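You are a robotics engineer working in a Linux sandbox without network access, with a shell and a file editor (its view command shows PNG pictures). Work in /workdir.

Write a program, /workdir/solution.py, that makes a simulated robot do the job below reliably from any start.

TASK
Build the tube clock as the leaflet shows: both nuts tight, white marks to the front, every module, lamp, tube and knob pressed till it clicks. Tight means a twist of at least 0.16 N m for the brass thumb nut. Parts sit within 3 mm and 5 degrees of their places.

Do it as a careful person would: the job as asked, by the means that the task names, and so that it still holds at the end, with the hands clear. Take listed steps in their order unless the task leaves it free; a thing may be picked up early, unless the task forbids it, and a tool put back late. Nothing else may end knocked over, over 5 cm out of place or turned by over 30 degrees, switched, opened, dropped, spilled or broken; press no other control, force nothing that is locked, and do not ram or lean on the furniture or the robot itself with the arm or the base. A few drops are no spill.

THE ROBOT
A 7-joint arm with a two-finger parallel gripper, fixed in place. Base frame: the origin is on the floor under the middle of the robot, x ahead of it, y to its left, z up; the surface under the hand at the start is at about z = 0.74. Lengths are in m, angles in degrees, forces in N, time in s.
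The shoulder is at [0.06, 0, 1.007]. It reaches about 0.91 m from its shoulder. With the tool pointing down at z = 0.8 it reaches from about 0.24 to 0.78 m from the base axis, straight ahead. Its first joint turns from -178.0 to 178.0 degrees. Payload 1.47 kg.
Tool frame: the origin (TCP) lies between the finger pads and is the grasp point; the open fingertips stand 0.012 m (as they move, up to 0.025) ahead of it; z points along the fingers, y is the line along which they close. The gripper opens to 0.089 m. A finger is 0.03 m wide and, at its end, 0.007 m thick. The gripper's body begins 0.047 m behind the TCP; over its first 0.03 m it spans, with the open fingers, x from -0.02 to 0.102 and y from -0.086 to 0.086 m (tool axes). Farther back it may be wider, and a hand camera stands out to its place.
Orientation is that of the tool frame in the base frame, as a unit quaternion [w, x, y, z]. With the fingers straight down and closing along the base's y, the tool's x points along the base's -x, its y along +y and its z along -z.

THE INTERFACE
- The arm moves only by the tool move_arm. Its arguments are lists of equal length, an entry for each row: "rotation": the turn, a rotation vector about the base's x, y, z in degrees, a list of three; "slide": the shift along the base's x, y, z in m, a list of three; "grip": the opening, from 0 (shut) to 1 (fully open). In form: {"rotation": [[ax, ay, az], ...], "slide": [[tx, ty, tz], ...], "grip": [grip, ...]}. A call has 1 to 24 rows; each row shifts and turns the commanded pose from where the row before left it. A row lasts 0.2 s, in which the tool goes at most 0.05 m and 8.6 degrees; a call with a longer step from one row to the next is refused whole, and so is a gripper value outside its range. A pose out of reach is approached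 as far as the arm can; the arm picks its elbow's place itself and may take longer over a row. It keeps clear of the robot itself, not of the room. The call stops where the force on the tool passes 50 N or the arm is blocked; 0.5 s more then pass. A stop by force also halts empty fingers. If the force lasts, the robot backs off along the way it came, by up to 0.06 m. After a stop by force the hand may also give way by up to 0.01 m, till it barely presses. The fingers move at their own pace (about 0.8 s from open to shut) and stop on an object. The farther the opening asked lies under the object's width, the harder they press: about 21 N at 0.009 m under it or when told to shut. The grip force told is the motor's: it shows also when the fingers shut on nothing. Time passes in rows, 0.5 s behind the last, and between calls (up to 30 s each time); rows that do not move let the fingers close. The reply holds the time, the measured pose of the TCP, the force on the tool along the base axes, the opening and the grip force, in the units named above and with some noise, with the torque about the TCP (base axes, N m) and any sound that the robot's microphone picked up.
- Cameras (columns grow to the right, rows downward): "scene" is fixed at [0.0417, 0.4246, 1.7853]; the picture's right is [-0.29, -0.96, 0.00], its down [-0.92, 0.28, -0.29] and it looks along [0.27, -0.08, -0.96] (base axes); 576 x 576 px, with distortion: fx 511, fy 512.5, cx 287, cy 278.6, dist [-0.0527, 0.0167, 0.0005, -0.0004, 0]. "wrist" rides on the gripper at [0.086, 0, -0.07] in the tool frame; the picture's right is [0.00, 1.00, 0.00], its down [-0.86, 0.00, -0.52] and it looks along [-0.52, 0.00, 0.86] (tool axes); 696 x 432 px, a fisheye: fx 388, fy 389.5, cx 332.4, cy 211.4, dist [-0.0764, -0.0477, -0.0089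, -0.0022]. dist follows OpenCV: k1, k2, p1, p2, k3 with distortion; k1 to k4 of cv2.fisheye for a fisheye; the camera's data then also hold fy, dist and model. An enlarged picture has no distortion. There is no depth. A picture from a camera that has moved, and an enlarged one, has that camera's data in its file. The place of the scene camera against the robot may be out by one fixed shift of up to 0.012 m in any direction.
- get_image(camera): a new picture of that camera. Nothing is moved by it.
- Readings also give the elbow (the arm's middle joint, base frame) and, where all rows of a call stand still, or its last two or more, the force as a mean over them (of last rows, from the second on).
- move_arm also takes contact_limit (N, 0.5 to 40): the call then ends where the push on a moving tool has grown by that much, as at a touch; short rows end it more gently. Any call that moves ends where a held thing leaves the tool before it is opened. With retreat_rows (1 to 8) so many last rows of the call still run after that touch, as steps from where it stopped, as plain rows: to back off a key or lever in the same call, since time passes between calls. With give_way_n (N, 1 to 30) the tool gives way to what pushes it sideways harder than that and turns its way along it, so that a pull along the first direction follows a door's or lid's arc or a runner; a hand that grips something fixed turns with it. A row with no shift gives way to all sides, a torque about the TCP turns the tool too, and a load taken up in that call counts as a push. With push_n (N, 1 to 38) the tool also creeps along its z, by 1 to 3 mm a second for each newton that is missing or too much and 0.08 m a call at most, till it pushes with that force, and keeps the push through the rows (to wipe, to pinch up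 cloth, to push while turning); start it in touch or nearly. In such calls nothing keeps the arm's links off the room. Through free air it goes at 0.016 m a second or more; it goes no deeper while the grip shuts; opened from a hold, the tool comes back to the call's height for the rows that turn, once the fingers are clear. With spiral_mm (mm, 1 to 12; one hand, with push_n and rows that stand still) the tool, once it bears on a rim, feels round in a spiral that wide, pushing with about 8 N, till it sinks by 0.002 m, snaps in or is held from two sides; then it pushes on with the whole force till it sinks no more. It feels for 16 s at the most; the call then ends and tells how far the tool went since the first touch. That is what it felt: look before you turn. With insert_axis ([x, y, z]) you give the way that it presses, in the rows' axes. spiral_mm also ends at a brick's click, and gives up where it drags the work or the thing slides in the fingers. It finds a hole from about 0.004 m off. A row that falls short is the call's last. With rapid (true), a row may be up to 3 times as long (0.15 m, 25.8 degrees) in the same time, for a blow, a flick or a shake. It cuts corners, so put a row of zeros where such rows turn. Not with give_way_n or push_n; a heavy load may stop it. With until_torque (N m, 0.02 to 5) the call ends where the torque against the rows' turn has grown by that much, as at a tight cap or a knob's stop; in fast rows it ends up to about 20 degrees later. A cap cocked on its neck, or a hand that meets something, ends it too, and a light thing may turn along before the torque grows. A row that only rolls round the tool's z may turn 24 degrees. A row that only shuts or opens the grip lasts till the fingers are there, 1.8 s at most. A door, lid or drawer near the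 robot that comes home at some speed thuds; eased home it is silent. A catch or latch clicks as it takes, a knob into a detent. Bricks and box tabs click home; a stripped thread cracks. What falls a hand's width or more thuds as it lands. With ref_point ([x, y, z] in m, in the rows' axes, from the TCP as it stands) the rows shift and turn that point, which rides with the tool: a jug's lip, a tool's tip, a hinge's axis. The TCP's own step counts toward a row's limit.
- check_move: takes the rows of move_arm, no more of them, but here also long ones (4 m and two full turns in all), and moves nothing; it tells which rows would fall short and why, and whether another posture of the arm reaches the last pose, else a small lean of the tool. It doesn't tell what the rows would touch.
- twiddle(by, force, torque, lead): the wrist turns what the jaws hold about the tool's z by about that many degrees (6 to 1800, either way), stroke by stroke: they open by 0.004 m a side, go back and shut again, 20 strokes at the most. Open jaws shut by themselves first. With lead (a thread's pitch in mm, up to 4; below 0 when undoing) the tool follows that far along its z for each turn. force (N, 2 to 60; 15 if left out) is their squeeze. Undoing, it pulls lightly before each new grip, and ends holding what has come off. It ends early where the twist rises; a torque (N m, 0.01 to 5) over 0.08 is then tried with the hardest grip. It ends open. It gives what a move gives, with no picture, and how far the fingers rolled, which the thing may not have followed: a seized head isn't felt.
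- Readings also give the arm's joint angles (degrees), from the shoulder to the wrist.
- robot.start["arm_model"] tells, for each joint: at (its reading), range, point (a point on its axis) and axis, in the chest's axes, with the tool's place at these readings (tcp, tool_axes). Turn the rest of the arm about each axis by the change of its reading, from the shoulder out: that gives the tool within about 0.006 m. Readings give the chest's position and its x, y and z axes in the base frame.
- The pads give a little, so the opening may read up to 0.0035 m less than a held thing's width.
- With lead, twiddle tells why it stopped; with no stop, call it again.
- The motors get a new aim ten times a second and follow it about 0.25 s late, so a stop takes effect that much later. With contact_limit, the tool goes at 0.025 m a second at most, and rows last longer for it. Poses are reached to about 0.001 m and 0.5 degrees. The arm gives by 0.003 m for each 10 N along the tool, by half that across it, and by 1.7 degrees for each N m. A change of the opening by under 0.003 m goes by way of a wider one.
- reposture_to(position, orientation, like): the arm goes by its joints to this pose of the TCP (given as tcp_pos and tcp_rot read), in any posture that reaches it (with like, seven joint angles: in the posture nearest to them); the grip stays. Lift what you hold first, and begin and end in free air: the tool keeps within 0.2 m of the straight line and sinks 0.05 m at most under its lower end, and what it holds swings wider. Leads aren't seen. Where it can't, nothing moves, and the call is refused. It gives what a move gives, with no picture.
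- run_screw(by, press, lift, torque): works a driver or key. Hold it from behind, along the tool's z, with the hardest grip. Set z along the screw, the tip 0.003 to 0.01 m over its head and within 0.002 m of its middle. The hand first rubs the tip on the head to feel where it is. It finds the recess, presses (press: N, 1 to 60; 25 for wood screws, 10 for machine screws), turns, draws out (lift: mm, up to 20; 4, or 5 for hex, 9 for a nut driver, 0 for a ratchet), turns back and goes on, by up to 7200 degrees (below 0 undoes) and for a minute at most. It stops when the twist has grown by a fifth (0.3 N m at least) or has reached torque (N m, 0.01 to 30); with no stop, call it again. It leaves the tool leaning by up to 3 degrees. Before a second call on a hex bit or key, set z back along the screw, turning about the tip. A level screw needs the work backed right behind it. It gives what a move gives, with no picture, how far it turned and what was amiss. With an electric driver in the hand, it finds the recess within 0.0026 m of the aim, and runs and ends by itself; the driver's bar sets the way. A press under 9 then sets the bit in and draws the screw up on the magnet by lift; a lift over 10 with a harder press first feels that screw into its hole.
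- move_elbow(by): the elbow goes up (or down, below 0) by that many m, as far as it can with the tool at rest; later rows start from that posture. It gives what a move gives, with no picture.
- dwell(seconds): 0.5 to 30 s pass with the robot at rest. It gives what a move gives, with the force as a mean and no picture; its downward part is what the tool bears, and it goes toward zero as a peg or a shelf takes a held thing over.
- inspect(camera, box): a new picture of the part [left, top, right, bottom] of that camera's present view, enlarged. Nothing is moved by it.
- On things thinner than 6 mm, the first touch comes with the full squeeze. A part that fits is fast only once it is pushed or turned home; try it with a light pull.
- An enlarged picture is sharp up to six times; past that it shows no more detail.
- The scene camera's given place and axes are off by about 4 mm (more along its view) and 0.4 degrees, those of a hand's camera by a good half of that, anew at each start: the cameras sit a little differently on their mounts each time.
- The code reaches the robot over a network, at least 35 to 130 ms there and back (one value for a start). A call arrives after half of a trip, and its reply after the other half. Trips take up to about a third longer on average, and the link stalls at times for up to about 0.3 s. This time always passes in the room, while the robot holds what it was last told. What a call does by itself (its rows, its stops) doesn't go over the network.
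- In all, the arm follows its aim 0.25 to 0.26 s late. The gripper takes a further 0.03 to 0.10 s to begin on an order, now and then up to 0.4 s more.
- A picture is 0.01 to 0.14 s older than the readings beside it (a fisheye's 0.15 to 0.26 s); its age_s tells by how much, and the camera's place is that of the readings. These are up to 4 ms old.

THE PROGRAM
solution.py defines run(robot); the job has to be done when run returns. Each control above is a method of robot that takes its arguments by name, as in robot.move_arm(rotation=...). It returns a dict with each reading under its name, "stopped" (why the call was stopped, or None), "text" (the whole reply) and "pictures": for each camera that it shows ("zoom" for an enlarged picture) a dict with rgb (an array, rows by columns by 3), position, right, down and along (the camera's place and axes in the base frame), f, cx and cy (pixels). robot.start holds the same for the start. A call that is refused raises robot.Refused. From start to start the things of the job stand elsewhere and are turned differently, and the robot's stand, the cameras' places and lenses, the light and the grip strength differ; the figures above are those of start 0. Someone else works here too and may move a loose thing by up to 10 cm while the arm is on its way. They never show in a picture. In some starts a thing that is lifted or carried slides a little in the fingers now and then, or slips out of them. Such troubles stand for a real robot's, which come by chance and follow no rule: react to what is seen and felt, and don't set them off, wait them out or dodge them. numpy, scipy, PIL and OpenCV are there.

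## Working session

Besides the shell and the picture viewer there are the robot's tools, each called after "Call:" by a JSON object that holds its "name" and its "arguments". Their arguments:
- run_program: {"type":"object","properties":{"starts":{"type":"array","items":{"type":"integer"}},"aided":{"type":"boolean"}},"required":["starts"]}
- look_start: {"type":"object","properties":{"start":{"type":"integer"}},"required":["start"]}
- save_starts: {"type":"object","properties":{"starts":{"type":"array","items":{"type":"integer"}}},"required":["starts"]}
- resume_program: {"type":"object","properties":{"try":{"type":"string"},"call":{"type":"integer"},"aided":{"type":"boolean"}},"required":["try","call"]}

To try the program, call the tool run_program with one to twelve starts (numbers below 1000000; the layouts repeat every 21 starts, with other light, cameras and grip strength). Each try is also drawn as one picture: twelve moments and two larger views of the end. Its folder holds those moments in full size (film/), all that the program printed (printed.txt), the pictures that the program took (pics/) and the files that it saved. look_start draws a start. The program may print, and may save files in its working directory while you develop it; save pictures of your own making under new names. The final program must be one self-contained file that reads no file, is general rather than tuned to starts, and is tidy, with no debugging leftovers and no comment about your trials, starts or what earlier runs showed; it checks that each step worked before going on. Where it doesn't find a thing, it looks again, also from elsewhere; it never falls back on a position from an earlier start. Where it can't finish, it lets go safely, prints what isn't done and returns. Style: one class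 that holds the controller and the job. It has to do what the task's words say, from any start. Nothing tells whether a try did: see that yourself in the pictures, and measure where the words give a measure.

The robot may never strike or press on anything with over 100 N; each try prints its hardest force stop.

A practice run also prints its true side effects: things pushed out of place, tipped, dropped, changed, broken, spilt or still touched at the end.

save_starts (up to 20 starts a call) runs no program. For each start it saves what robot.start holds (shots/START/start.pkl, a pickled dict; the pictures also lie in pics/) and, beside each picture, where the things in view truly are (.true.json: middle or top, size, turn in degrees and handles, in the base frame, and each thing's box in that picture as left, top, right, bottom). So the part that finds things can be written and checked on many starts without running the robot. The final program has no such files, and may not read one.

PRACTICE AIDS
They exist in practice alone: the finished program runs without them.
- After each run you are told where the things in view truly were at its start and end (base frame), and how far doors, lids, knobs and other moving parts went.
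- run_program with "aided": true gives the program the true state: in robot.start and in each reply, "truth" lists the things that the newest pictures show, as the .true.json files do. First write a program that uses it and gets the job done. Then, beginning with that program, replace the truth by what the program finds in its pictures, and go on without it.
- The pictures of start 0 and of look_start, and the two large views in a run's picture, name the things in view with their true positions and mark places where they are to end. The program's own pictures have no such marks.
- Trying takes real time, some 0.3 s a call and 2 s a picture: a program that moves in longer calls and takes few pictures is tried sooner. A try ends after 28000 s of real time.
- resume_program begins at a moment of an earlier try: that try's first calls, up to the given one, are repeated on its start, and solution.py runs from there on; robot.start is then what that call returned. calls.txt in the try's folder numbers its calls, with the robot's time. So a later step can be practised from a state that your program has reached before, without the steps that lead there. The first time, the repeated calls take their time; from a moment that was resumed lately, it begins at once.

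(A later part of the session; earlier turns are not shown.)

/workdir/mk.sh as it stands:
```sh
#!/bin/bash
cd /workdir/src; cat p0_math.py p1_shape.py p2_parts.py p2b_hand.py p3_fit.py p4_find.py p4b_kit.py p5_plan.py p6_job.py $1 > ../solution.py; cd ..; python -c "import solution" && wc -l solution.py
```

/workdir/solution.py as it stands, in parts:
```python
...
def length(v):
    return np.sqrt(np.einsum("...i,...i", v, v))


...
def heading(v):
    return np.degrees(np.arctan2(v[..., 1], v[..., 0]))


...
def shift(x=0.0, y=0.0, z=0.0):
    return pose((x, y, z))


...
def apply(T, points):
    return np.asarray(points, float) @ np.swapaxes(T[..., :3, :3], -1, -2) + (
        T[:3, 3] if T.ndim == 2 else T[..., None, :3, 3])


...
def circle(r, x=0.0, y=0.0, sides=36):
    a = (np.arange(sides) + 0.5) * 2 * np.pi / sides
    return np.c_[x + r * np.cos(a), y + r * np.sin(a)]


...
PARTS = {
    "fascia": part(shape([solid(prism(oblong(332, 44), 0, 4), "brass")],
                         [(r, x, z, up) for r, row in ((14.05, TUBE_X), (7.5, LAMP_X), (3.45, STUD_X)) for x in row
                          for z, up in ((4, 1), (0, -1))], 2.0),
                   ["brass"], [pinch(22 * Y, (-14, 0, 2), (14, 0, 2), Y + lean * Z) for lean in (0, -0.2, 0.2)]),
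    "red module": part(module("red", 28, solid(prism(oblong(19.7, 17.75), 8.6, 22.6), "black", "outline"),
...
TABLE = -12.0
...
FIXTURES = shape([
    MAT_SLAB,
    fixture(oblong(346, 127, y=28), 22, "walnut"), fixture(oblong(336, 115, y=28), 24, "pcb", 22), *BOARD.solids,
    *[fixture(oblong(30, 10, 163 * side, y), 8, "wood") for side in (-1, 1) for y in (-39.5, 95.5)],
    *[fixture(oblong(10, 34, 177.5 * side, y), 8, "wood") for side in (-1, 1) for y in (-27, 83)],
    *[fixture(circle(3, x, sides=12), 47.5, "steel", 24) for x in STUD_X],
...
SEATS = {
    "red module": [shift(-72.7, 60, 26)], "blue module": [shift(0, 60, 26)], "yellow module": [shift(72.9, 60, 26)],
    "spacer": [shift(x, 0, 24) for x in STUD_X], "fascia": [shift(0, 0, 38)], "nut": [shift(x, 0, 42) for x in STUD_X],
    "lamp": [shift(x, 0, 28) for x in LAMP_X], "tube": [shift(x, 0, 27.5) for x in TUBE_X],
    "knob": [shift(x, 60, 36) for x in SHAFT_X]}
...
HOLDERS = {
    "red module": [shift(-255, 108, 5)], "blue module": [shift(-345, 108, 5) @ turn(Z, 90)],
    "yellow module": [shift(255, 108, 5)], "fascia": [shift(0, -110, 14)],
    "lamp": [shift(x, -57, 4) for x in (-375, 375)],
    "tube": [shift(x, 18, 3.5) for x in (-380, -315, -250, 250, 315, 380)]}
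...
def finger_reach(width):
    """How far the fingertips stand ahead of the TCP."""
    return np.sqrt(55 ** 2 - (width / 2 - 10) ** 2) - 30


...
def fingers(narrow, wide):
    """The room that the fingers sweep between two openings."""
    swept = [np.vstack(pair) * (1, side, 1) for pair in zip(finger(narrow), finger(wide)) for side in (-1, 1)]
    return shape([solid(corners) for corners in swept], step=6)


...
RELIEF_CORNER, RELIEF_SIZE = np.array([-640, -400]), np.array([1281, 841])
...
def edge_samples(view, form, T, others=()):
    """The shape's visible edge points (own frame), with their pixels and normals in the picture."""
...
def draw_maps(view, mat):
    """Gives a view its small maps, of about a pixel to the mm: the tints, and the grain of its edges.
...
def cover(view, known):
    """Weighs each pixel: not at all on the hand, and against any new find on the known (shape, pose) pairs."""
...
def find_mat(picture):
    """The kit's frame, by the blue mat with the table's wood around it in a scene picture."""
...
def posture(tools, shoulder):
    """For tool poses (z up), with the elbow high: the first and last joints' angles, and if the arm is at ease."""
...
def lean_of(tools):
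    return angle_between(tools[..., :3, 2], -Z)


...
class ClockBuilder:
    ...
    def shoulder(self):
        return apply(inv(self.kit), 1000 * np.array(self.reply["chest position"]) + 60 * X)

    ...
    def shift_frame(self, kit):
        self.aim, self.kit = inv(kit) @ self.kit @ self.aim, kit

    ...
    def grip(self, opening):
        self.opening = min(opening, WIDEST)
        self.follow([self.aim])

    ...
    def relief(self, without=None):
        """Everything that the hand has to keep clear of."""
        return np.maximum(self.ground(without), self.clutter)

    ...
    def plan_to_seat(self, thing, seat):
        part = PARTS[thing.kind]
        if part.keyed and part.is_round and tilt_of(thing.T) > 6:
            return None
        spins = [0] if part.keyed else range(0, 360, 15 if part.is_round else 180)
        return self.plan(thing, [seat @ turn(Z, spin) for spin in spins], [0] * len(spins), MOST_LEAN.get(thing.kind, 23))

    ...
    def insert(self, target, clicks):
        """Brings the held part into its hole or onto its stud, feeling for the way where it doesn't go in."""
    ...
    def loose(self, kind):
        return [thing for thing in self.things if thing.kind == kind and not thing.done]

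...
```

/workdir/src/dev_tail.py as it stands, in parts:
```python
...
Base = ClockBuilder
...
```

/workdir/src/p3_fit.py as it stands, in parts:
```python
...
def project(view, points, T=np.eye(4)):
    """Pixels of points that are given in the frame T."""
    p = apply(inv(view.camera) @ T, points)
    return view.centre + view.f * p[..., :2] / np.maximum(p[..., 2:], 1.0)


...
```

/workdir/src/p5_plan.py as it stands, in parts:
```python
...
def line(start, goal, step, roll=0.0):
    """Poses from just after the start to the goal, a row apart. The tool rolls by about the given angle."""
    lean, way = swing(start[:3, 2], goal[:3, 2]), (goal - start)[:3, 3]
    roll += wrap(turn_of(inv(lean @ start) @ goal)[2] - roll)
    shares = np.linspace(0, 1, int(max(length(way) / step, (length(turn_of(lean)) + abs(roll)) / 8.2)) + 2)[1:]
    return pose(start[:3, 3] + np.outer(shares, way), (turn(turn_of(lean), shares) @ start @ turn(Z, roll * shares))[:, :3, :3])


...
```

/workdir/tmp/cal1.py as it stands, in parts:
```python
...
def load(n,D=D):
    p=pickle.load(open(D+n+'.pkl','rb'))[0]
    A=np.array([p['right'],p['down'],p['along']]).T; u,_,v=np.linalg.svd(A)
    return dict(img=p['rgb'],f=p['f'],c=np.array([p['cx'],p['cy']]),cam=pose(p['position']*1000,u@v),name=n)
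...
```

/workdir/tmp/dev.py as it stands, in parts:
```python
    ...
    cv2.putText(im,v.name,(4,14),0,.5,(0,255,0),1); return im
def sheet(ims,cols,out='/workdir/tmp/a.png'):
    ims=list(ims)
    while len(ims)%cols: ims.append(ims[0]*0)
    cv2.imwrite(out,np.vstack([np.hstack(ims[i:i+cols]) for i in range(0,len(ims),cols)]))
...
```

```bash
cd /workdir && ./mk.sh dev_tail.py && cat > tmp/pl1.py <<'EOF'
import sys,time,pickle; sys.path.insert(0,'/workdir')
import os; os.chdir('/workdir/tmp')
from solution import *
class R: pass
r=R(); r.start=pickle.load(open('/workdir/shots/12/start.pkl','rb'))
print(r.start.keys())
b=Base(r)
t=time.time(); b.shift_frame(find_mat(r.start['pictures']['scene'])); print(b.kit[:3,3],heading(b.kit[:3,0]),b.shoulder(),time.time()-t)
def TH(kind,T): return Record(kind=kind,T=T,done=False)
b.things=[TH(k,T) for k,v in HOLDERS.items() for T in v]+[TH('nut',shift(x,-107,0)) for x in (250,310)]+[TH('spacer',shift(x,-107,0)) for x in (-250,-310)]+[TH('knob',shift(x,108,0)) for x in (325,380)]
b.clutter=np.full(RELIEF_SIZE,TABLE,np.float32)
for kind,seats in SEATS.items():
    for seat in seats:
        thing=min(b.loose(kind),key=lambda thing: length((thing.T - seat)[:2, 3]))
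        t=time.time(); m=b.plan_to_seat(thing,seat)
        if m:
            G = thing.T @ m.grasp; H = m.target @ m.grasp
            print('%.1fs'%(time.time()-t),kind,'cost %.2f w %.0f gap %.1f' % (m.cost, m.grip.width, m.gap), 'tip', apply(m.grasp, finger_reach(m.grip.width) * Z), 'lean %.0f -> %.0f cam %.0f -> %.0f' % (lean_of(G), lean_of(H), heading(G[:3, 0]), heading(H[:3, 0])), 'last %.0f %.0f'%(posture(G,b.shoulder()).last,posture(H,b.shoulder()).last))
        else: print('%.1fs'%(time.time()-t),kind,'NONE')
        thing.T=seat; thing.done=True
EOF
python tmp/pl1.py
```

```text
1632 solution.py
dict_keys(['stopped', 'text', 'clock', 'tcp_pos', 'tcp_rot', 'wrist_force', 'ft_torque', 'width', 'grip_force', 'joint angles', 'elbow', 'chest position', 'chest axes', 'pictures', 'arm_model'])
[394.2 346.4 752. ] -46.0 [  17.  -481.   255.2] 4.1028947830200195
2.4s red module cost 0.13 w 28 gap 6.5 tip [-6.   0.   4.3] lean 0 -> 0 cam 180 -> 180 last -65 -80
2.1s blue module cost 0.12 w 28 gap 6.5 tip [0.  0.  4.3] lean 0 -> 0 cam 90 -> 0 last 32 92
2.7s yellow module cost 0.14 w 28 gap 6.5 tip [6.  0.  4.3] lean 0 -> 0 cam 0 -> 0 last 67 83
7.3s spacer cost 1.17 w 14 gap 6.5 tip [0.  0.  3.5] lean 0 -> 0 cam 120 -> 135 last 6 -26
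6.2s spacer cost 1.18 w 14 gap 6.5 tip [0.  0.  3.5] lean 0 -> 0 cam 135 -> 45 last -4 29
3.4s fascia cost 0.18 w 44 gap 6.5 tip [ 0.   0.  -1.5] lean 0 -> 0 cam 180 -> 180 last -87 -88
1.9s nut cost 0.05 w 24 gap 6.5 tip [0. 0. 3.] lean 0 -> 0 cam 60 -> 105 last -2 4
0.9s nut cost 0.05 w 24 gap 6.5 tip [0. 0. 3.] lean 0 -> 0 cam 45 -> 75 last 7 -1
11.2s lamp cost 0.11 w 12 gap 6.5 tip [ 0.   0.  29.3] lean 0 -> 0 cam 120 -> 120 last 13 -22
8.2s lamp cost 0.11 w 12 gap 6.5 tip [ 0.   0.  29.3] lean 0 -> 0 cam 75 -> 75 last -25 11
9.3s tube cost 0.11 w 25 gap 6.5 tip [ 0.  0. 35.] lean 0 -> 0 cam 105 -> 105 last 13 0
7.8s tube cost 0.14 w 25 gap 6.5 tip [ 0.  0. 35.] lean 0 -> 0 cam 150 -> 150 last -26 -49
8.0s tube cost 0.16 w 25 gap 6.5 tip [ 0.  0. 35.] lean 0 -> 0 cam 30 -> 30 last 35 64
7.7s tube cost 0.15 w 25 gap 6.5 tip [ 0.  0. 35.] lean 0 -> 0 cam 30 -> 30 last 29 60
6.3s tube cost 0.14 w 25 gap 6.5 tip [ 0.  0. 35.] lean 0 -> 0 cam 30 -> 30 last 24 53
6.4s tube cost 0.17 w 25 gap 6.5 tip [ 0.  0. 35.] lean 0 -> 0 cam 150 -> 150 last -21 -71
4.6s knob cost 1.00 w 22 gap 6.5 tip [0.  0.  2.9] lean 0 -> 0 cam 60 -> 105 last 2 1
2.3s knob cost 1.00 w 22 gap 6.5 tip [0.  0.  2.9] lean 0 -> 0 cam 60 -> 75 last -2 2
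```

Call:
{"name": "run_program", "arguments": {"starts": [12], "aided": true}}

```text
start 12: the program ran to its end; ended at 341 s after 166 calls; force stops 0; side effects: none; picture: runs/013_start12/film.png
truly, at the start (base frame, m): brass spacer middle [0.076, 0.515, 0.759], turned 102.0 degrees; gold fascia middle [0.316, 0.274, 0.768], turned -45.0 degrees; brass thumb nut middle [0.495, 0.099, 0.76], turned -45.0 degrees; brass thumb nut middle [0.537, 0.057, 0.76], turned -45.0 degrees; digit tube middle [0.23, 0.541, 0.793], turned -45.0 degrees; digit tube middle [0.184, 0.587, 0.793], turned -10.0 degrees; digit tube middle [0.138, 0.633, 0.793], turned -95.0 degrees; digit tube middle [0.583, 0.187, 0.793], turned -25.0 degrees; digit tube middle [0.629, 0.142, 0.793], turned -115.0 degrees; digit tube middle [0.675, 0.096, 0.793], turned -45.0 degrees; colon lamp middle [0.088, 0.576, 0.787], turned -45.0 degrees; colon lamp middle [0.619, 0.046, 0.787], turned -45.0 degrees; red power module middle [0.29, 0.608, 0.768], turned -45.0 degrees; blue timer module middle [0.226, 0.672, 0.766], turned 45.0 degrees; yellow receiver module middle [0.65, 0.248, 0.767], turned -45.0 degrees; cream setting knob middle [0.7, 0.198, 0.761], turned -45.0 degrees
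truly, at the end (base frame, m): brass spacer middle [0.123, 0.673, 0.759], turned 56.0 degrees; brass spacer middle [0.287, 0.458, 0.783], turned 107.0 degrees; gold fascia middle [0.316, 0.274, 0.768], turned -45.0 degrees; brass thumb nut middle [0.495, 0.099, 0.76], turned -45.0 degrees; brass thumb nut middle [0.537, 0.057, 0.76], turned -45.0 degrees; digit tube middle [0.23, 0.541, 0.793], turned -45.0 degrees; digit tube middle [0.184, 0.587, 0.793], turned -10.0 degrees; digit tube middle [0.138, 0.633, 0.793], turned -95.0 degrees; digit tube middle [0.583, 0.188, 0.793], turned -25.0 degrees; digit tube middle [0.629, 0.142, 0.793], turned -115.0 degrees; digit tube middle [0.675, 0.096, 0.793], turned -45.0 degrees; colon lamp middle [0.088, 0.576, 0.787], turned -45.0 degrees; colon lamp middle [0.619, 0.046, 0.787], turned -45.0 degrees; red power module middle [0.385, 0.445, 0.79], turned -45.0 degrees; blue timer module middle [0.437, 0.394, 0.787], turned -45.0 degrees; yellow receiver module middle [0.488, 0.343, 0.788], turned -45.0 degrees
Trying again: the spacer can't be taken as it lies.
Trying again: the spacer can't be taken as it lies.
Trying again: the spacer can't be taken as it lies.
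Trying again: the spacer can't be taken as it lies.
Trying again: the spacer can't be taken as it lies.
Trying again: the spacer can't be taken as it lies.
Trying again: the spacer can't be taken as it lies.
Trying again: the spacer can't be taken as it lies.
Giving up: a spacer couldn't be put in place.
Not done: spacer, fascia, nut, lamp, tube, knob.
```

```bash
cd /workdir && grep -v '^ *[0-9]* *[0-9]*    \.' runs/013_start12/log.txt | cut -c1-220
```

```text
   4    14   look [ 0. 25. 30.] 360 TRUE gold fascia [  -2.2 -106.6   16. ] tilt 0
   7    19   look [-60.  25.  30.] 160 TRUE gold fascia [   0.3 -109.6   16. ] tilt 0
  10    25   look [60. 25. 30.] 160 TRUE gold fascia [   0.3 -109.6   16. ] tilt 0
  13    30   look [-60.  25.  30.] 160 TRUE gold fascia [   0.3 -109.6   16. ] tilt 0
  16    36   look [60. 25. 30.] 160 TRUE gold fascia [   0.3 -109.6   16. ] tilt 0
  19    40   look [ 0. 25. 30.] 160 TRUE gold fascia [   0.3 -109.6   16. ] tilt 0
  19    40 KIT [394.2 351.4 752.3] -44.99 eye [-2.4 -0.5  6.3] [-0.8  3.1 -0.4] mat [24.2 31.  31. ]
  22    46   look [-385.  -75.    0.] 300
  27    53   look [-385.  131.    0.] 300
  30    58   look [-130.  131.    0.] 300
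  33    62   look [-130.  -75.    0.] 300
  36    66   look [130. -75.   0.] 300
  38    69   look [130. 131.   0.] 300
  40    72   look [385. 131.   0.] 300
  42    76   look [385. -75.   0.] 300
  45    86   look [385. -75.   0.] 300
  47    89   look [385. 131.   0.] 300
  49    92   look [130. 131.   0.] 300
  51    96   look [130. -75.   0.] 300
  53    99   look [-130.  -75.    0.] 300
  55   102   look [-130.  131.    0.] 300
  58   106   look [-385.  131.    0.] 300
  61   111   look [-385.  -75.    0.] 300
  61   111  ADD fascia [  -0.4 -109.8   16. ] tilt 0 yaw -0 sup 0.73 mark 0.00
  61   111  ADD red module [-255.3  108.1   16.5] tilt 0 yaw -1 sup 0.58 mark 0.00
  61   111  ADD blue module [-345.1  108.1   13.8] tilt 0 yaw 90 sup 0.66 mark 0.00
  61   111  ADD yellow module [254.6 108.   15.6] tilt 0 yaw 0 sup 0.61 mark 0.00
  61   111  ADD tube [-380.1   17.9   41. ] tilt 0 yaw -4 sup 0.64 mark 0.00
  61   111  ADD tube [-315.1   17.9   41. ] tilt 0 yaw 35 sup 0.62 mark 0.43
  61   111  ADD tube [-250.2   17.7   41.8] tilt 1 yaw 1 sup 0.58 mark 0.52
  61   111  ADD tube [249.6  18.   41.1] tilt 0 yaw 19 sup 0.57 mark 0.35
  61   111  ADD tube [314.6  18.1  41. ] tilt 0 yaw -71 sup 0.58 mark 0.56
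  61   111  ADD tube [379.6  18.1  41. ] tilt 0 yaw -1 sup 0.62 mark 0.48
  61   111  ADD lamp [-375.   -57.2   34.9] tilt 0 yaw -1 sup 0.67 mark 0.31
  61   111  ADD lamp [374.6 -56.9  34.9] tilt 0 yaw -2 sup 0.68 mark 0.00
  61   111  ADD nut [ 249.4 -106.8    8. ] tilt 0 yaw 108 sup 0.68 mark 0.00
  61   111  ADD nut [ 309.4 -106.9    8. ] tilt 2 yaw -131 sup 0.51 mark 0.00
  61   111  ADD knob [379.8 108.4   8.7] tilt 0 yaw 65 sup 0.47 mark 0.00
  61   111  ADD knob [324.7 108.3   8.7] tilt 0 yaw -147 sup 0.48 mark 0.00
  61   111  ADD spacer [-341. -109.    7.] tilt 0 yaw -19 sup 0.73 mark 0.00
  61   111  ADD spacer [-419.1   36.     7. ] tilt 0 yaw 142 sup 0.71 mark 0.00
  61   111 ATTEMPT red module [-72.7  60.   26. ] real 151
  61   111  EXAMINE red module [-255.3  108.1   16.5] tilt 0 yaw -1
  63   144   look [-255.3  108.1   16.5] 74 TRUE red power module [-255.1  107.8   15.7] tilt 0
  63   144  SEEN red module [-255.4  107.4   16.4] tilt 0 yaw -0 sup 0.71 mark 0.00 views 1
  63   144  PLAN 2.4s cost 0.13 w 28 gap 6.5 tip [-6.   0.   4.3] lean 0 -> 0 cam 180 -> 180 to red module [-72.7  60.   37.4] tilt 0 yaw 0
  66   154   look [-255.4  107.4   16.4] 74 TRUE red power module [-255.1  107.8   15.7] tilt 0
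  69   158  PICKED red module [-255.4  107.6   16.4] tilt 0 yaw -0
  73   164   look [-72.   59.2  54. ] 84 TRUE red power module [-71.9  59.   54.7] tilt 2
  73   164  HOLD red module [-72.   59.2  54. ] tilt 0 yaw -0 sup [29.9 48.7 49.5] [-0.5 -0.7 -0.3] [-0.1 -1.6 -2.5] => red module [-71.5  59.2  54.7] tilt 0 yaw -0
  79   172   look [-72.7  60.   37.4] 74 TRUE red power module [-72.6  59.7  37.7] tilt 1
  79   172 RESULT True
  79   172 ATTEMPT blue module [ 0. 60. 26.] real 191
  79   172  EXAMINE blue module [-345.1  108.1   13.8] tilt 0 yaw 90
  83   181   look [-345.1  108.1   13.8] 74 TRUE blue timer module [-345.6  107.8   13.7] tilt 0
  83   181  SEEN blue module [-345.2  107.8   13.8] tilt 0 yaw 90 sup 0.89 mark 0.00 views 1
  83   181  PLAN 2.2s cost 0.12 w 28 gap 6.5 tip [0.  0.  4.3] lean 0 -> 0 cam 90 -> 0 to blue module [ 0.  60.  34.8] tilt 0 yaw 0
  85   188   look [-345.2  107.8   13.8] 74 TRUE blue timer module [-345.6  107.8   13.7] tilt 0
  88   192  PICKED blue module [-345.2  107.7   13.8] tilt 0 yaw 90
  91   198   look [ 0.5 60.6 53. ] 84 TRUE blue timer module [ 0.2 60.4 52.7] tilt 1
  91   198  HOLD blue module [ 0.5 60.6 53. ] tilt 0 yaw -0 sup [64.8 65.9 65.9] [-0.   0.1 -0. ] [-0.   0.1 -0. ] => blue module [ 0.5 60.6 53. ] tilt 0 yaw -0
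  97   206   look [ 0.  60.  34.8] 74 TRUE blue timer module [-0.5 59.7 34.7] tilt 0
  97   206 RESULT True
  97   206 ATTEMPT yellow module [72.9 60.  26. ] real 223
  97   206  EXAMINE yellow module [254.6 108.   15.6] tilt 0 yaw 0
  99   210   look [254.6 108.   15.6] 74 TRUE yellow receiver module [254.7 108.4  14.7] tilt 0
  99   210  SEEN yellow module [254.4 108.5  15.6] tilt 0 yaw 0 sup 0.82 mark 0.00 views 1
  99   210  PLAN 2.2s cost 0.14 w 28 gap 6.5 tip [6.  0.  4.3] lean 0 -> 0 cam 0 -> 0 to yellow module [72.9 60.  36.6] tilt 0 yaw 0
 102   218   look [254.4 108.5  15.6] 74 TRUE yellow receiver module [254.7 108.4  14.7] tilt 0
 105   222  PICKED yellow module [254.8 107.9  16.4] tilt 0 yaw -0
 108   226   look [73.6 61.3 53.3] 84 TRUE yellow receiver module [73.7 61.8 51.7] tilt 1
 108   226  HOLD yellow module [73.6 61.3 53.3] tilt 0 yaw -0 sup [52.7 74.7 50.5] [0.3 0.5 0.2] [ 0.1  4.7 16.2] => yellow module [73.9 61.2 52.8] tilt 0 yaw -0
 114   234   look [72.9 60.  36.6] 74 TRUE yellow receiver module [72.3 60.4 35.7] tilt 1
 114   234 RESULT True
 114   234 ATTEMPT spacer [-152.    0.   24.] real 252
 114   234  EXAMINE spacer [-341. -109.    7.] tilt 0 yaw -19
 116   238   look [-341. -109.    7.] 44 TRUE brass spacer [-341.4 -108.6    6.7] tilt 0
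 116   238  SEEN spacer [-341.1 -109.2    7. ] tilt 0 yaw -20 sup 0.84 mark 0.00 views 1
 116   238  PLAN 4.5s cost 1.17 w 14 gap 6.5 tip [0.  0.  3.5] lean 0 -> 0 cam 130 -> 135 to spacer [-152.    0.   31.] tilt 0 yaw -15
 118   249   look [-341.1 -109.2    7. ] 44 TRUE brass spacer [-341.4 -108.6    6.7] tilt 0
 121   252  PICKED spacer [-341.  -109.3    7. ] tilt 0 yaw -19
 125   258   look [-153.5    1.2   66.2] 54 TRUE brass spacer [-153.3    1.7   66.7] tilt 0
 125   258  HOLD spacer [-153.5    1.2   66.2] tilt 0 yaw -15 sup [78.5 85.7 78.8] [-0.1 -0.1  0.3] [-1.6  1.3 -0.1] => spacer [-153.5    1.1   66.4] tilt 1 yaw -15
 130   264   look [-152.    0.   31.] 44 TRUE brass spacer [-151.1   -0.4   30.7] tilt 0
 130   264 RESULT True
 130   264 ATTEMPT spacer [152.   0.  24.] real 278
 130   264  EXAMINE spacer [-419.1   36.     7. ] tilt 0 yaw 142
 133   270   look [-419.1   36.     7. ] 44 TRUE brass spacer [-419.1   35.7    6.7] tilt 0
 133   270  SEEN spacer [-419.3   35.7    7. ] tilt 0 yaw 143 sup 0.82 mark 0.00 views 1
 133   270  PLAN 2.0s none
 133   270  PLAN 1.7s none
 133   270 RECOVER <run_path>.Trouble: the spacer can't be taken as it lies
 135   276 RESULT False
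 135   276 ATTEMPT spacer [152.   0.  24.] real 290
 135   276  EXAMINE spacer [-419.3   35.7    7. ] tilt 0 yaw 143
 137   278   look [-419.3   35.7    7. ] 44 TRUE brass spacer [-419.1   35.7    6.7] tilt 0
 137   278  SEEN spacer [-419.1   35.7    7. ] tilt 0 yaw 143 sup 0.81 mark 0.00 views 1
 137   278  PLAN 2.1s none
 137   278  PLAN 2.1s none
 137   278 RECOVER <run_path>.Trouble: the spacer can't be taken as it lies
 139   284 RESULT False
 139   284 ATTEMPT spacer [152.   0.  24.] real 299
 139   284  EXAMINE spacer [-419.1   35.7    7. ] tilt 0 yaw 143
 141   287   look [-419.1   35.7    7. ] 44 TRUE brass spacer [-419.1   35.7    6.7] tilt 0
 141   287  SEEN spacer [-419.2   35.7    7. ] tilt 0 yaw 143 sup 0.82 mark 0.00 views 1
 141   287  PLAN 2.0s none
 141   287  PLAN 2.0s none
 141   287 RECOVER <run_path>.Trouble: the spacer can't be taken as it lies
 143   293 RESULT False
 143   293 ATTEMPT spacer [152.   0.  24.] real 308
 143   293  EXAMINE spacer [-419.2   35.7    7. ] tilt 0 yaw 143
 145   295   look [-419.2   35.7    7. ] 44 TRUE brass spacer [-419.1   35.7    6.7] tilt 0
 145   295  SEEN spacer [-419.1   35.6    7. ] tilt 0 yaw 143 sup 0.82 mark 0.00 views 1
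 145   295  PLAN 2.6s none
 145   295  PLAN 2.3s none
 145   295 RECOVER <run_path>.Trouble: the spacer can't be taken as it lies
 147   302 RESULT False
 147   302 ATTEMPT spacer [152.   0.  24.] real 318
 147   302  EXAMINE spacer [-419.1   35.6    7. ] tilt 0 yaw 143
 149   304   look [-419.1   35.6    7. ] 44 TRUE brass spacer [-419.1   35.7    6.7] tilt 0
 149   304  SEEN spacer [-419.2   35.6    7. ] tilt 0 yaw 143 sup 0.82 mark 0.00 views 1
 149   304  PLAN 2.5s none
 149   304  PLAN 1.9s none
 149   304 RECOVER <run_path>.Trouble: the spacer can't be taken as it lies
 151   311 RESULT False
 151   311 ATTEMPT spacer [152.   0.  24.] real 328
 151   311  EXAMINE spacer [-419.2   35.6    7. ] tilt 0 yaw 143
 153   313   look [-419.2   35.6    7. ] 44 TRUE brass spacer [-419.1   35.7    6.7] tilt 0
 153   313  SEEN spacer [-419.5   35.8    7. ] tilt 0 yaw 143 sup 0.81 mark 0.00 views 1
 153   313  PLAN 2.3s none
 153   313  PLAN 1.7s none
 153   313 RECOVER <run_path>.Trouble: the spacer can't be taken as it lies
 155   319 RESULT False
 155   319 ATTEMPT spacer [152.   0.  24.] real 337
 155   319  EXAMINE spacer [-419.5   35.8    7. ] tilt 0 yaw 143
 157   322   look [-419.5   35.8    7. ] 44 TRUE brass spacer [-419.1   35.7    6.7] tilt 0
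 157   322  SEEN spacer [-419.1   35.8    7. ] tilt 0 yaw 142 sup 0.81 mark 0.00 views 1
 157   322  PLAN 2.2s none
 157   322  PLAN 2.7s none
 157   322 RECOVER <run_path>.Trouble: the spacer can't be taken as it lies
 159   329 RESULT False
 159   329 ATTEMPT spacer [152.   0.  24.] real 347
 159   329  EXAMINE spacer [-419.1   35.8    7. ] tilt 0 yaw 142
 161   331   look [-419.1   35.8    7. ] 44 TRUE brass spacer [-419.1   35.7    6.7] tilt 0
 161   331  SEEN spacer [-419.1   35.8    7. ] tilt 0 yaw 143 sup 0.81 mark 0.00 views 1
 161   331  PLAN 2.6s none
 161   331  PLAN 2.4s none
 161   331 RECOVER <run_path>.Trouble: the spacer can't be taken as it lies
 163   338 RESULT False
 163   338 RECOVER <run_path>.Trouble: a spacer couldn't be put in place
```

```bash
cd /workdir && cat > tmp/ld.py <<'EOF'
import sys,time,pickle,os,glob; sys.path.insert(0,'/workdir')
os.chdir('/workdir/tmp')
from solution import *
def load(run,n):
    b=Base.__new__(Base); vars(b).update(pickle.load(open(f'/workdir/runs/{run}/state_{n}.pk','rb')))
    b.reply={'chest position':np.array([0,0,1.007])}
    return b
def relief_pic(b,rel=None,box=(-640,640,-400,440),s=1):
    rel=b.relief() if rel is None else rel
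    im=cv2.applyColorMap(np.uint8(np.clip((rel+12)/150,0,1)**0.6*255),cv2.COLORMAP_TURBO)
    im=im[box[0]+640:box[1]+640,box[2]+400:box[3]+400].transpose(1,0,2)[::-1]
    im=cv2.resize(im,None,fx=s,fy=s,interpolation=cv2.INTER_NEAREST).copy()
    for x in range(-600,601,100): cv2.putText(im,str(x),(int((x-box[0])*s)-12,12),0,.4,(255,255,255),1)
    for y in range(-400,401,100): cv2.putText(im,str(y),(0,int((box[3]-y)*s)+3),0,.4,(255,255,255),1)
    return im
def loadview(run,n,b=None):
    d=pickle.load(open(f'/workdir/runs/{run}/view_{n}.pk','rb'))
    f=glob.glob(f'/workdir/runs/{run}/pics/{n:03d}_zoom.png')[0]
    rgb=cv2.imread(f)[:,:,::-1].copy()
    v=Record(rgb=rgb,image=cv2.GaussianBlur(np.float32(rgb),(0,0),1),name=str(n),**d)
    v.hand=[(fingers(round(d['width']),round(d['width'])),d['tool'])]
    draw_maps(v,d['mat']); cover(v,[(PARTS[k],T) for k,T,w in d['things'] if not w])
    v.others=[(FIXTURES,np.eye(4))]+[(PARTS[k],T) for k,T,w in d['things'] if not w]
    return v
def overlay(v,items,size=450,crop=True,g=0.7,flip=True,pad=1.15):
    P=np.vstack([edge_samples(v,f,T)[1] for f,T in items]+[np.zeros((0,2))])
    im=(255*(v.rgb[:,:,::-1]/255.)**g).astype('u1')
    if crop and len(P): lo,hi=P.min(0),P.max(0); c=(lo+hi)/2; h=(hi-lo).max()/2*pad+5
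    else: c=np.array([348,348.]); h=348
    s=size/2/h; M=np.array([[s,0,size/2-s*c[0]],[0,s,size/2-s*c[1]]])
    if flip: M=np.array([[-s,0,size/2+s*c[0]],[0,-s,size/2+s*c[1]]])
    im=cv2.warpAffine(im,M,(size,size),flags=cv2.INTER_CUBIC)
    for p in P@M[:,:2].T+M[:,2]: cv2.circle(im,(int(p[0]*16),int(p[1]*16)),12,(255,0,255),-1,cv2.LINE_AA,4)
    cv2.putText(im,v.name,(4,14),0,.5,(0,255,0),1); return im
def sheet(ims,cols,out='/workdir/tmp/a.png'):
    ims=list(ims)
    while len(ims)%cols: ims.append(ims[0]*0)
    cv2.imwrite(out,np.vstack([np.hstack(ims[i:i+cols]) for i in range(0,len(ims),cols)]))
EOF
ls runs/013_start12 runs/013_start12/pics | head -150 | tr '\n' ' '; cat > tmp/q.py <<'EOF'
from ld import *
b=load('013_start12',130)
cv2.imwrite('a.png',relief_pic(b))
sheet([overlay(loadview('013_start12',n),[],600,False) for n in (22,27,58,61)],2,'b.png')
EOF
cd tmp && python q.py
```

```text
runs/013_start12: calls.txt film film.png log.txt pics printed.txt solution.py state_114.pk state_130.pk state_135.pk state_139.pk state_143.pk state_147.pk state_151.pk state_155.pk state_159.pk state_19.pk state_61.pk state_79.pk state_97.pk view_10.pk view_102.pk view_108.pk view_114.pk view_116.pk view_118.pk view_125.pk view_13.pk view_130.pk view_133.pk view_137.pk view_141.pk view_145.pk view_149.pk view_153.pk view_157.pk view_16.pk view_161.pk view_19.pk view_22.pk view_27.pk view_30.pk view_33.pk view_36.pk view_38.pk view_4.pk view_40.pk view_42.pk view_45.pk view_47.pk view_49.pk view_51.pk view_53.pk view_55.pk view_58.pk view_61.pk view_63.pk view_66.pk view_7.pk view_73.pk view_79.pk view_83.pk view_85.pk view_91.pk view_97.pk view_99.pk  runs/013_start12/pics: 000_scene.json 000_scene.png 000_wrist.json 000_wrist.png 006_zoom.json 006_zoom.png 010_zoom.json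 010_zoom.png 014_zoom.json 014_zoom.png 018_zoom.json 018_zoom.png 022_zoom.json 022_zoom.png 025_zoom.json 025_zoom.png 029_zoom.json 029_zoom.png 036_zoom.json 036_zoom.png 039_zoom.json 039_zoom.png 043_zoom.json 043_zoom.png 047_zoom.json 047_zoom.png 049_zoom.json 049_zoom.png 052_zoom.json 052_zoom.png 054_zoom.json 054_zoom.png 058_zoom.json 058_zoom.png 061_zoom.json 061_zoom.png 063_zoom.json 063_zoom.png 066_zoom.json 066_zoom.png 068_zoom.json 068_zoom.png 071_zoom.json 071_zoom.png 074_zoom.json 074_zoom.png 078_zoom.json 078_zoom.png 081_zoom.json 081_zoom.png 085_zoom.json 085_zoom.png 093_zoom.json 093_zoom.png 100_zoom.json 100_zoom.png 105_zoom.json 105_zoom.png 107_zoom.json 107_zoom.png 114_zoom.json 114_zoom.png 121_zoom.json 121_zoom.png 123_zoom.json 123_zoom.png 127_zoom.json 127_zoom.png 134_zoom.json 134_zoom.png 140_zoom.json 140_zoom.png 143_zoom.json 143_zoom.png 145_zoom.json 145_zoom.png 153_zoom.json 153_zoom.png 158_zoom.json 158_zoom.png 162_zoom.json Traceback (most recent call last):
  File "/workdir/tmp/q.py", line 4, in <module>
    sheet([overlay(loadview('013_start12',n),[],600,False) for n in (22,27,58,61)],2,'b.png')
                   ~~~~~~~~^^^^^^^^^^^^^^^^^
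  File "/workdir/tmp/ld.py", line 18, in loadview
    f=glob.glob(f'/workdir/runs/{run}/pics/{n:03d}_zoom.png')[0]
      ~~~~~~~~~~~~~~~~~~~~~~~~~~~~~~~~~~~~~~~~~~~~~~~~~~~~~~~^^^
IndexError: list index out of range
```

```bash
cd /workdir && head -30 runs/013_start12/calls.txt | cut -c1-150; head -32 runs/013_start12/log.txt | cut -c1-200; tail -3 runs/013_start12/calls.txt | cut -c1-150; ls runs/013_start12/pics | tail -22 | tr '\n' ' '
```

```text
1 5.2 s move_elbow
2 10.6 s move_arm
3 14.5 s move_arm
4 14.6 s inspect
5 16.2 s move_elbow
6 19.2 s move_arm
7 19.2 s inspect
8 20.8 s move_elbow
9 24.9 s move_arm
10 25.0 s inspect
11 26.4 s move_elbow
12 30.0 s move_arm
13 30.1 s inspect
14 31.8 s move_elbow
15 35.5 s move_arm
16 35.6 s inspect
17 36.9 s move_elbow
18 40.1 s move_arm
19 40.2 s inspect
20 42.3 s move_elbow
21 45.9 s move_arm
22 45.9 s inspect
23 47.4 s move_elbow
24 49.9 s move_arm
25 51.3 s move_elbow
26 53.1 s move_arm
27 53.1 s inspect
28 55.0 s move_elbow
29 57.6 s move_arm
30 57.7 s inspect
   1     5    . move_e 0 {'by': 0.3} [ 143.6 -154.2  338.8] lean 0 F [0.1 0.3 0.3] Mz 0.02 w 88.4 q [  47  -26  -19  120   -8   85 -149]  {'out of reach, approached as fa': 'row 1'} 
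   2    11    . move_a 24  [ 88.5 -97.6 311.8] lean 3 F [-0.9 -0.7 -0.2] Mz 0.01 w 88.4 q [ 20 -19  10 120   5  77  23]   
   3    14    . move_a 17  [ 53.3 -61.8 295.8] lean 4 F [ 0.1 -0.4  0.3] Mz -0.02 w 88.4 q [  7 -16  27 119  10  73 135]   
   4    14   look [ 0. 25. 30.] 360 TRUE gold fascia [  -2.2 -106.6   16. ] tilt 0
   5    16    . move_e 0 {'by': 0.3} [ 56.6 -65.8 295.8] lean 4 F [ 0.3  0.6 -0.3] Mz 0.03 w 88.4 q [  7 -16  27 119  10  73 135]  {'out of reach, approached as fa': 'row 1'} 
   6    19    . move_a 12  [-29.1  13.9 124.8] lean 20 F [ 0.6 -0.5  0.5] Mz -0.01 w 88.4 q [ 14  10  31 125  20  42  93]   
   7    19   look [-60.  25.  30.] 160 TRUE gold fascia [   0.3 -109.6   16. ] tilt 0
   8    21    . move_e 0 {'by': 0.3} [-29.1  13.8 124.8] lean 20 F [ 0.1 -0.6 -0.6] Mz 0.02 w 88.4 q [ 14  10  31 125  20  42  93]  {'out of reach, approached as fa': 'row 1'} 
   9    25    . move_a 18  [ 56.6  19.4 139.8] lean 4 F [-0.6  0.7  0.7] Mz 0.00 w 88.4 q [ 11  11  31 120 -10  48  31]   
  10    25   look [60. 25. 30.] 160 TRUE gold fascia [   0.3 -109.6   16. ] tilt 0
  11    26    . move_e 0 {'by': 0.3} [ 56.5  19.5 139.8] lean 4 F [0.4 0.4 0.3] Mz -0.02 w 88.4 q [ 11  11  31 120 -10  48  31]  {'out of reach, approached as fa': 'row 1'} 
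  12    30    . move_a 15  [-89.3  58.4 199.3] lean 4 F [ 0.1 -0.2 -0.2] Mz 0.00 w 88.4 q [ 22  24  42  94 -19  72 -18]   
  13    30   look [-60.  25.  30.] 160 TRUE gold fascia [   0.3 -109.6   16. ] tilt 0
  14    32    . move_e 0 {'by': 0.3} [-89.2  58.4 199.4] lean 4 F [0.2 0.4 1. ] Mz -0.02 w 88.4 q [ 32  22  29  94 -13  71 -22]  {'out of reach, approached as fa': 'row 1'} 
  15    36    . move_a 16  [ 29.7  16.3 125.4] lean 20 F [0.6 0.4 0.6] Mz 0.02 w 88.4 q [ 21  12  30 122 -34  49 -78]   
  16    36   look [60. 25. 30.] 160 TRUE gold fascia [   0.3 -109.6   16. ] tilt 0
  17    37    . move_e 0 {'by': 0.3} [ 29.7  16.3 125.4] lean 20 F [-0.3 -0.8  0.5] Mz 0.00 w 88.4 q [ 21  12  30 122 -34  49 -78]  {'out of reach, approached as fa': 'row 1'} 
  18    40    . move_a 13  [  3.   28.6 138.7] lean 4 F [ 0.3  0.3 -0.3] Mz 0.02 w 88.4 q [  10   19   39  110  -11   59 -138]   
  19    40   look [ 0. 25. 30.] 160 TRUE gold fascia [   0.3 -109.6   16. ] tilt 0
  19    40 KIT [394.2 351.4 752.3] -44.99 eye [-2.4 -0.5  6.3] [-0.8  3.1 -0.4] mat [24.2 31.  31. ]
  20    42    . move_e 0 {'by': 0.3} [  2.   28.3 138.3] lean 4 F [ 0.5 -0.6  0.6] Mz 0.03 w 88.4 q [  34   16   12  110   -1   58 -145]  {'out of reach, approached as fa': 'row 1'} 
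  21    46    . move_a 15  [-361.3 -170.3  254. ] lean 4 F [-1.1 -0.3 -0.7] Mz 0.00 w 88.4 q [  57    0   39  111   -3   66 -142]   
  22    46   look [-385.  -75.    0.] 300
  23    47    . move_e 0 {'by': 0.3} [-361.2 -170.2  254.1] lean 4 F [-0.3 -0.3  0.6] Mz 0.04 w 88.4 q [  57    0   39  111   -3   66 -142]  {'out of reach, approached as fa': 'row 1'} 
  24    50    . move_a 10  [-381.1   40.6  258. ] lean 4 F [ 1.   0.3 -0.3] Mz 0.03 w 88.4 q [  67   40   28   58  -20   83 -137]   
  25    51    . move_e 0 {'by': 0.3} [-381.2   40.4  258.1] lean 4 F [0.6 0.7 0.5] Mz 0.03 w 88.4 q [  67   39   27   58  -19   83 -138]  {'out of reach, approached as fa': 'row 1'} 
  26    53    . move_a 6  [-380.6   35.9  255.9] lean 4 F [ 0.1  1.1 -0.8] Mz 0.00 w 88.4 q [  67   38   27   61  -19   82 -137]   
  27    53   look [-385.  131.    0.] 300
  28    55    . move_e 0 {'by': 0.3} [-380.7   35.8  255.7] lean 4 F [0.4 0.2 0.4] Mz 0.01 w 88.4 q [  68   38   26   61  -18   82 -137]  {'out of reach, approached as fa': 'row 1'} 
  29    58    . move_a 10  [-156.2   40.4  254.7] lean 4 F [0.6 0.3 0.2] Mz 0.01 w 88.4 q [  44   13   22   96   -8   69 -140]   
  30    58   look [-130.  131.    0.] 300
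  31    59    . move_e 0 {'by': 0.3} [-156.4   40.4  255.1] lean 4 F [-0.7 -0.6 -0.2] Mz 0.00 w 88.4 q [  44   13   22   96   -8   69 -140]  {'out of reach, approached as fa': 'row 1'} 
164 339.0 s move_arm
165 339.8 s move_arm
166 340.8 s move_arm
145_zoom.json 145_zoom.png 153_zoom.json 153_zoom.png 158_zoom.json 158_zoom.png 162_zoom.json 162_zoom.png 166_zoom.json 166_zoom.png 171_zoom.json 171_zoom.png 175_zoom.json 175_zoom.png 180_zoom.json 180_zoom.png 184_zoom.json 184_zoom.png 189_zoom.json 189_zoom.png 193_zoom.json 193_zoom.png 
```

```bash
cd /workdir/tmp && python - <<'EOF'
import re
s=open('ld.py').read()
s=s.replace("""    f=glob.glob(f'/workdir/runs/{run}/pics/{n:03d}_zoom.png')[0]
""","""    ns=sorted(int(p.split('_')[-1][:-3]) for p in glob.glob(f'/workdir/runs/{run}/view_*.pk'))
    fs=sorted(glob.glob(f'/workdir/runs/{run}/pics/*_zoom.png'),key=lambda p:int(os.path.basename(p).split('_')[0]))
    f=fs[ns.index(n)-len(ns)]
""")
open('ld.py','w').write(s)
EOF
python q.py && python -c "
import cv2,numpy as np
a=cv2.imread('a.png');b=cv2.imread('b.png');b=cv2.resize(b,(841,841));cv2.imwrite('a.png',np.hstack([a,b]))"
```

```text
Traceback (most recent call last):
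  File "<string>", line 3, in <module>
    a=cv2.imread('a.png');b=cv2.imread('b.png');b=cv2.resize(b,(841,841));cv2.imwrite('a.png',np.hstack([a,b]))
                                                                                              ~~~~~~~~~^^^^^^^
ValueError: all the input array dimensions except for the concatenation axis must match exactly, but along dimension 0, the array at index 0 has size 840 and the array at index 1 has size 841
```

```bash
cd /workdir/tmp && python -c "
import cv2,numpy as np
a=cv2.imread('a.png');b=cv2.imread('b.png');b=cv2.resize(b,(840,840));cv2.imwrite('a.png',np.hstack([a,b]))"
```

```text
(no output)
```

View /workdir/tmp/a.png

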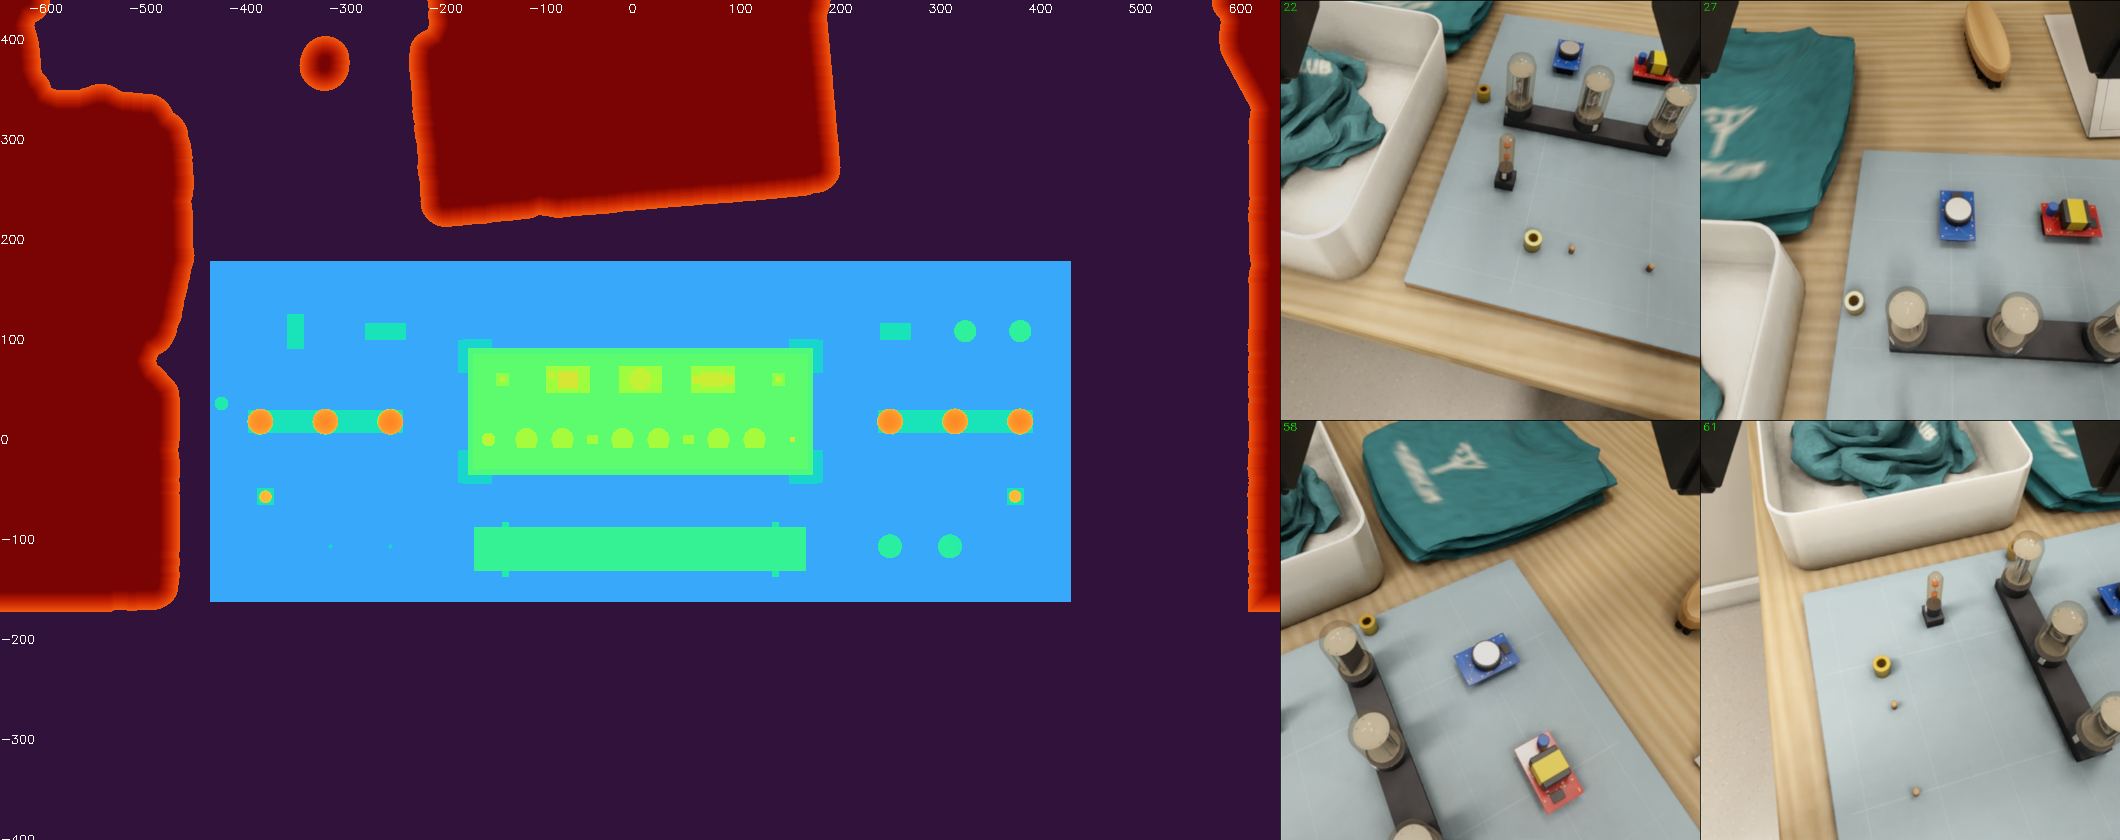

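```bash
cd /workdir/tmp && cat > q.py <<'EOF'
from ld import *
V=[loadview('013_start12',n) for n in (22,27,58,61)]
def top(v,z,s=1.6):
    x,y=np.meshgrid(np.arange(-600,-400,1/s),np.arange(200,-200,-1/s))
    uv=project(v,np.dstack([x,y,x*0+z])).astype('f4')
    return cv2.remap(v.image,uv[...,0],uv[...,1],cv2.INTER_LINEAR).mean(2)
ims=[]
for z in (-12,50,60,70,80):
    im=np.dstack([top(V[0],z),top(V[2],z),top(V[3],z)]).astype('u1').copy()
    for x in range(-600,-400,20): cv2.line(im,(int((x+600)*1.6),0),(int((x+600)*1.6),20),(255,0,255)); 
    cv2.line(im,(int((-460+600)*1.6),0),(int((-460+600)*1.6),700),(255,0,255)); 
    cv2.putText(im,str(z),(5,40),0,.7,(0,255,255),2); ims.append(im)
cv2.imwrite('a.png',np.hstack(ims))
EOF
python q.py
```

```text
(no output)
```

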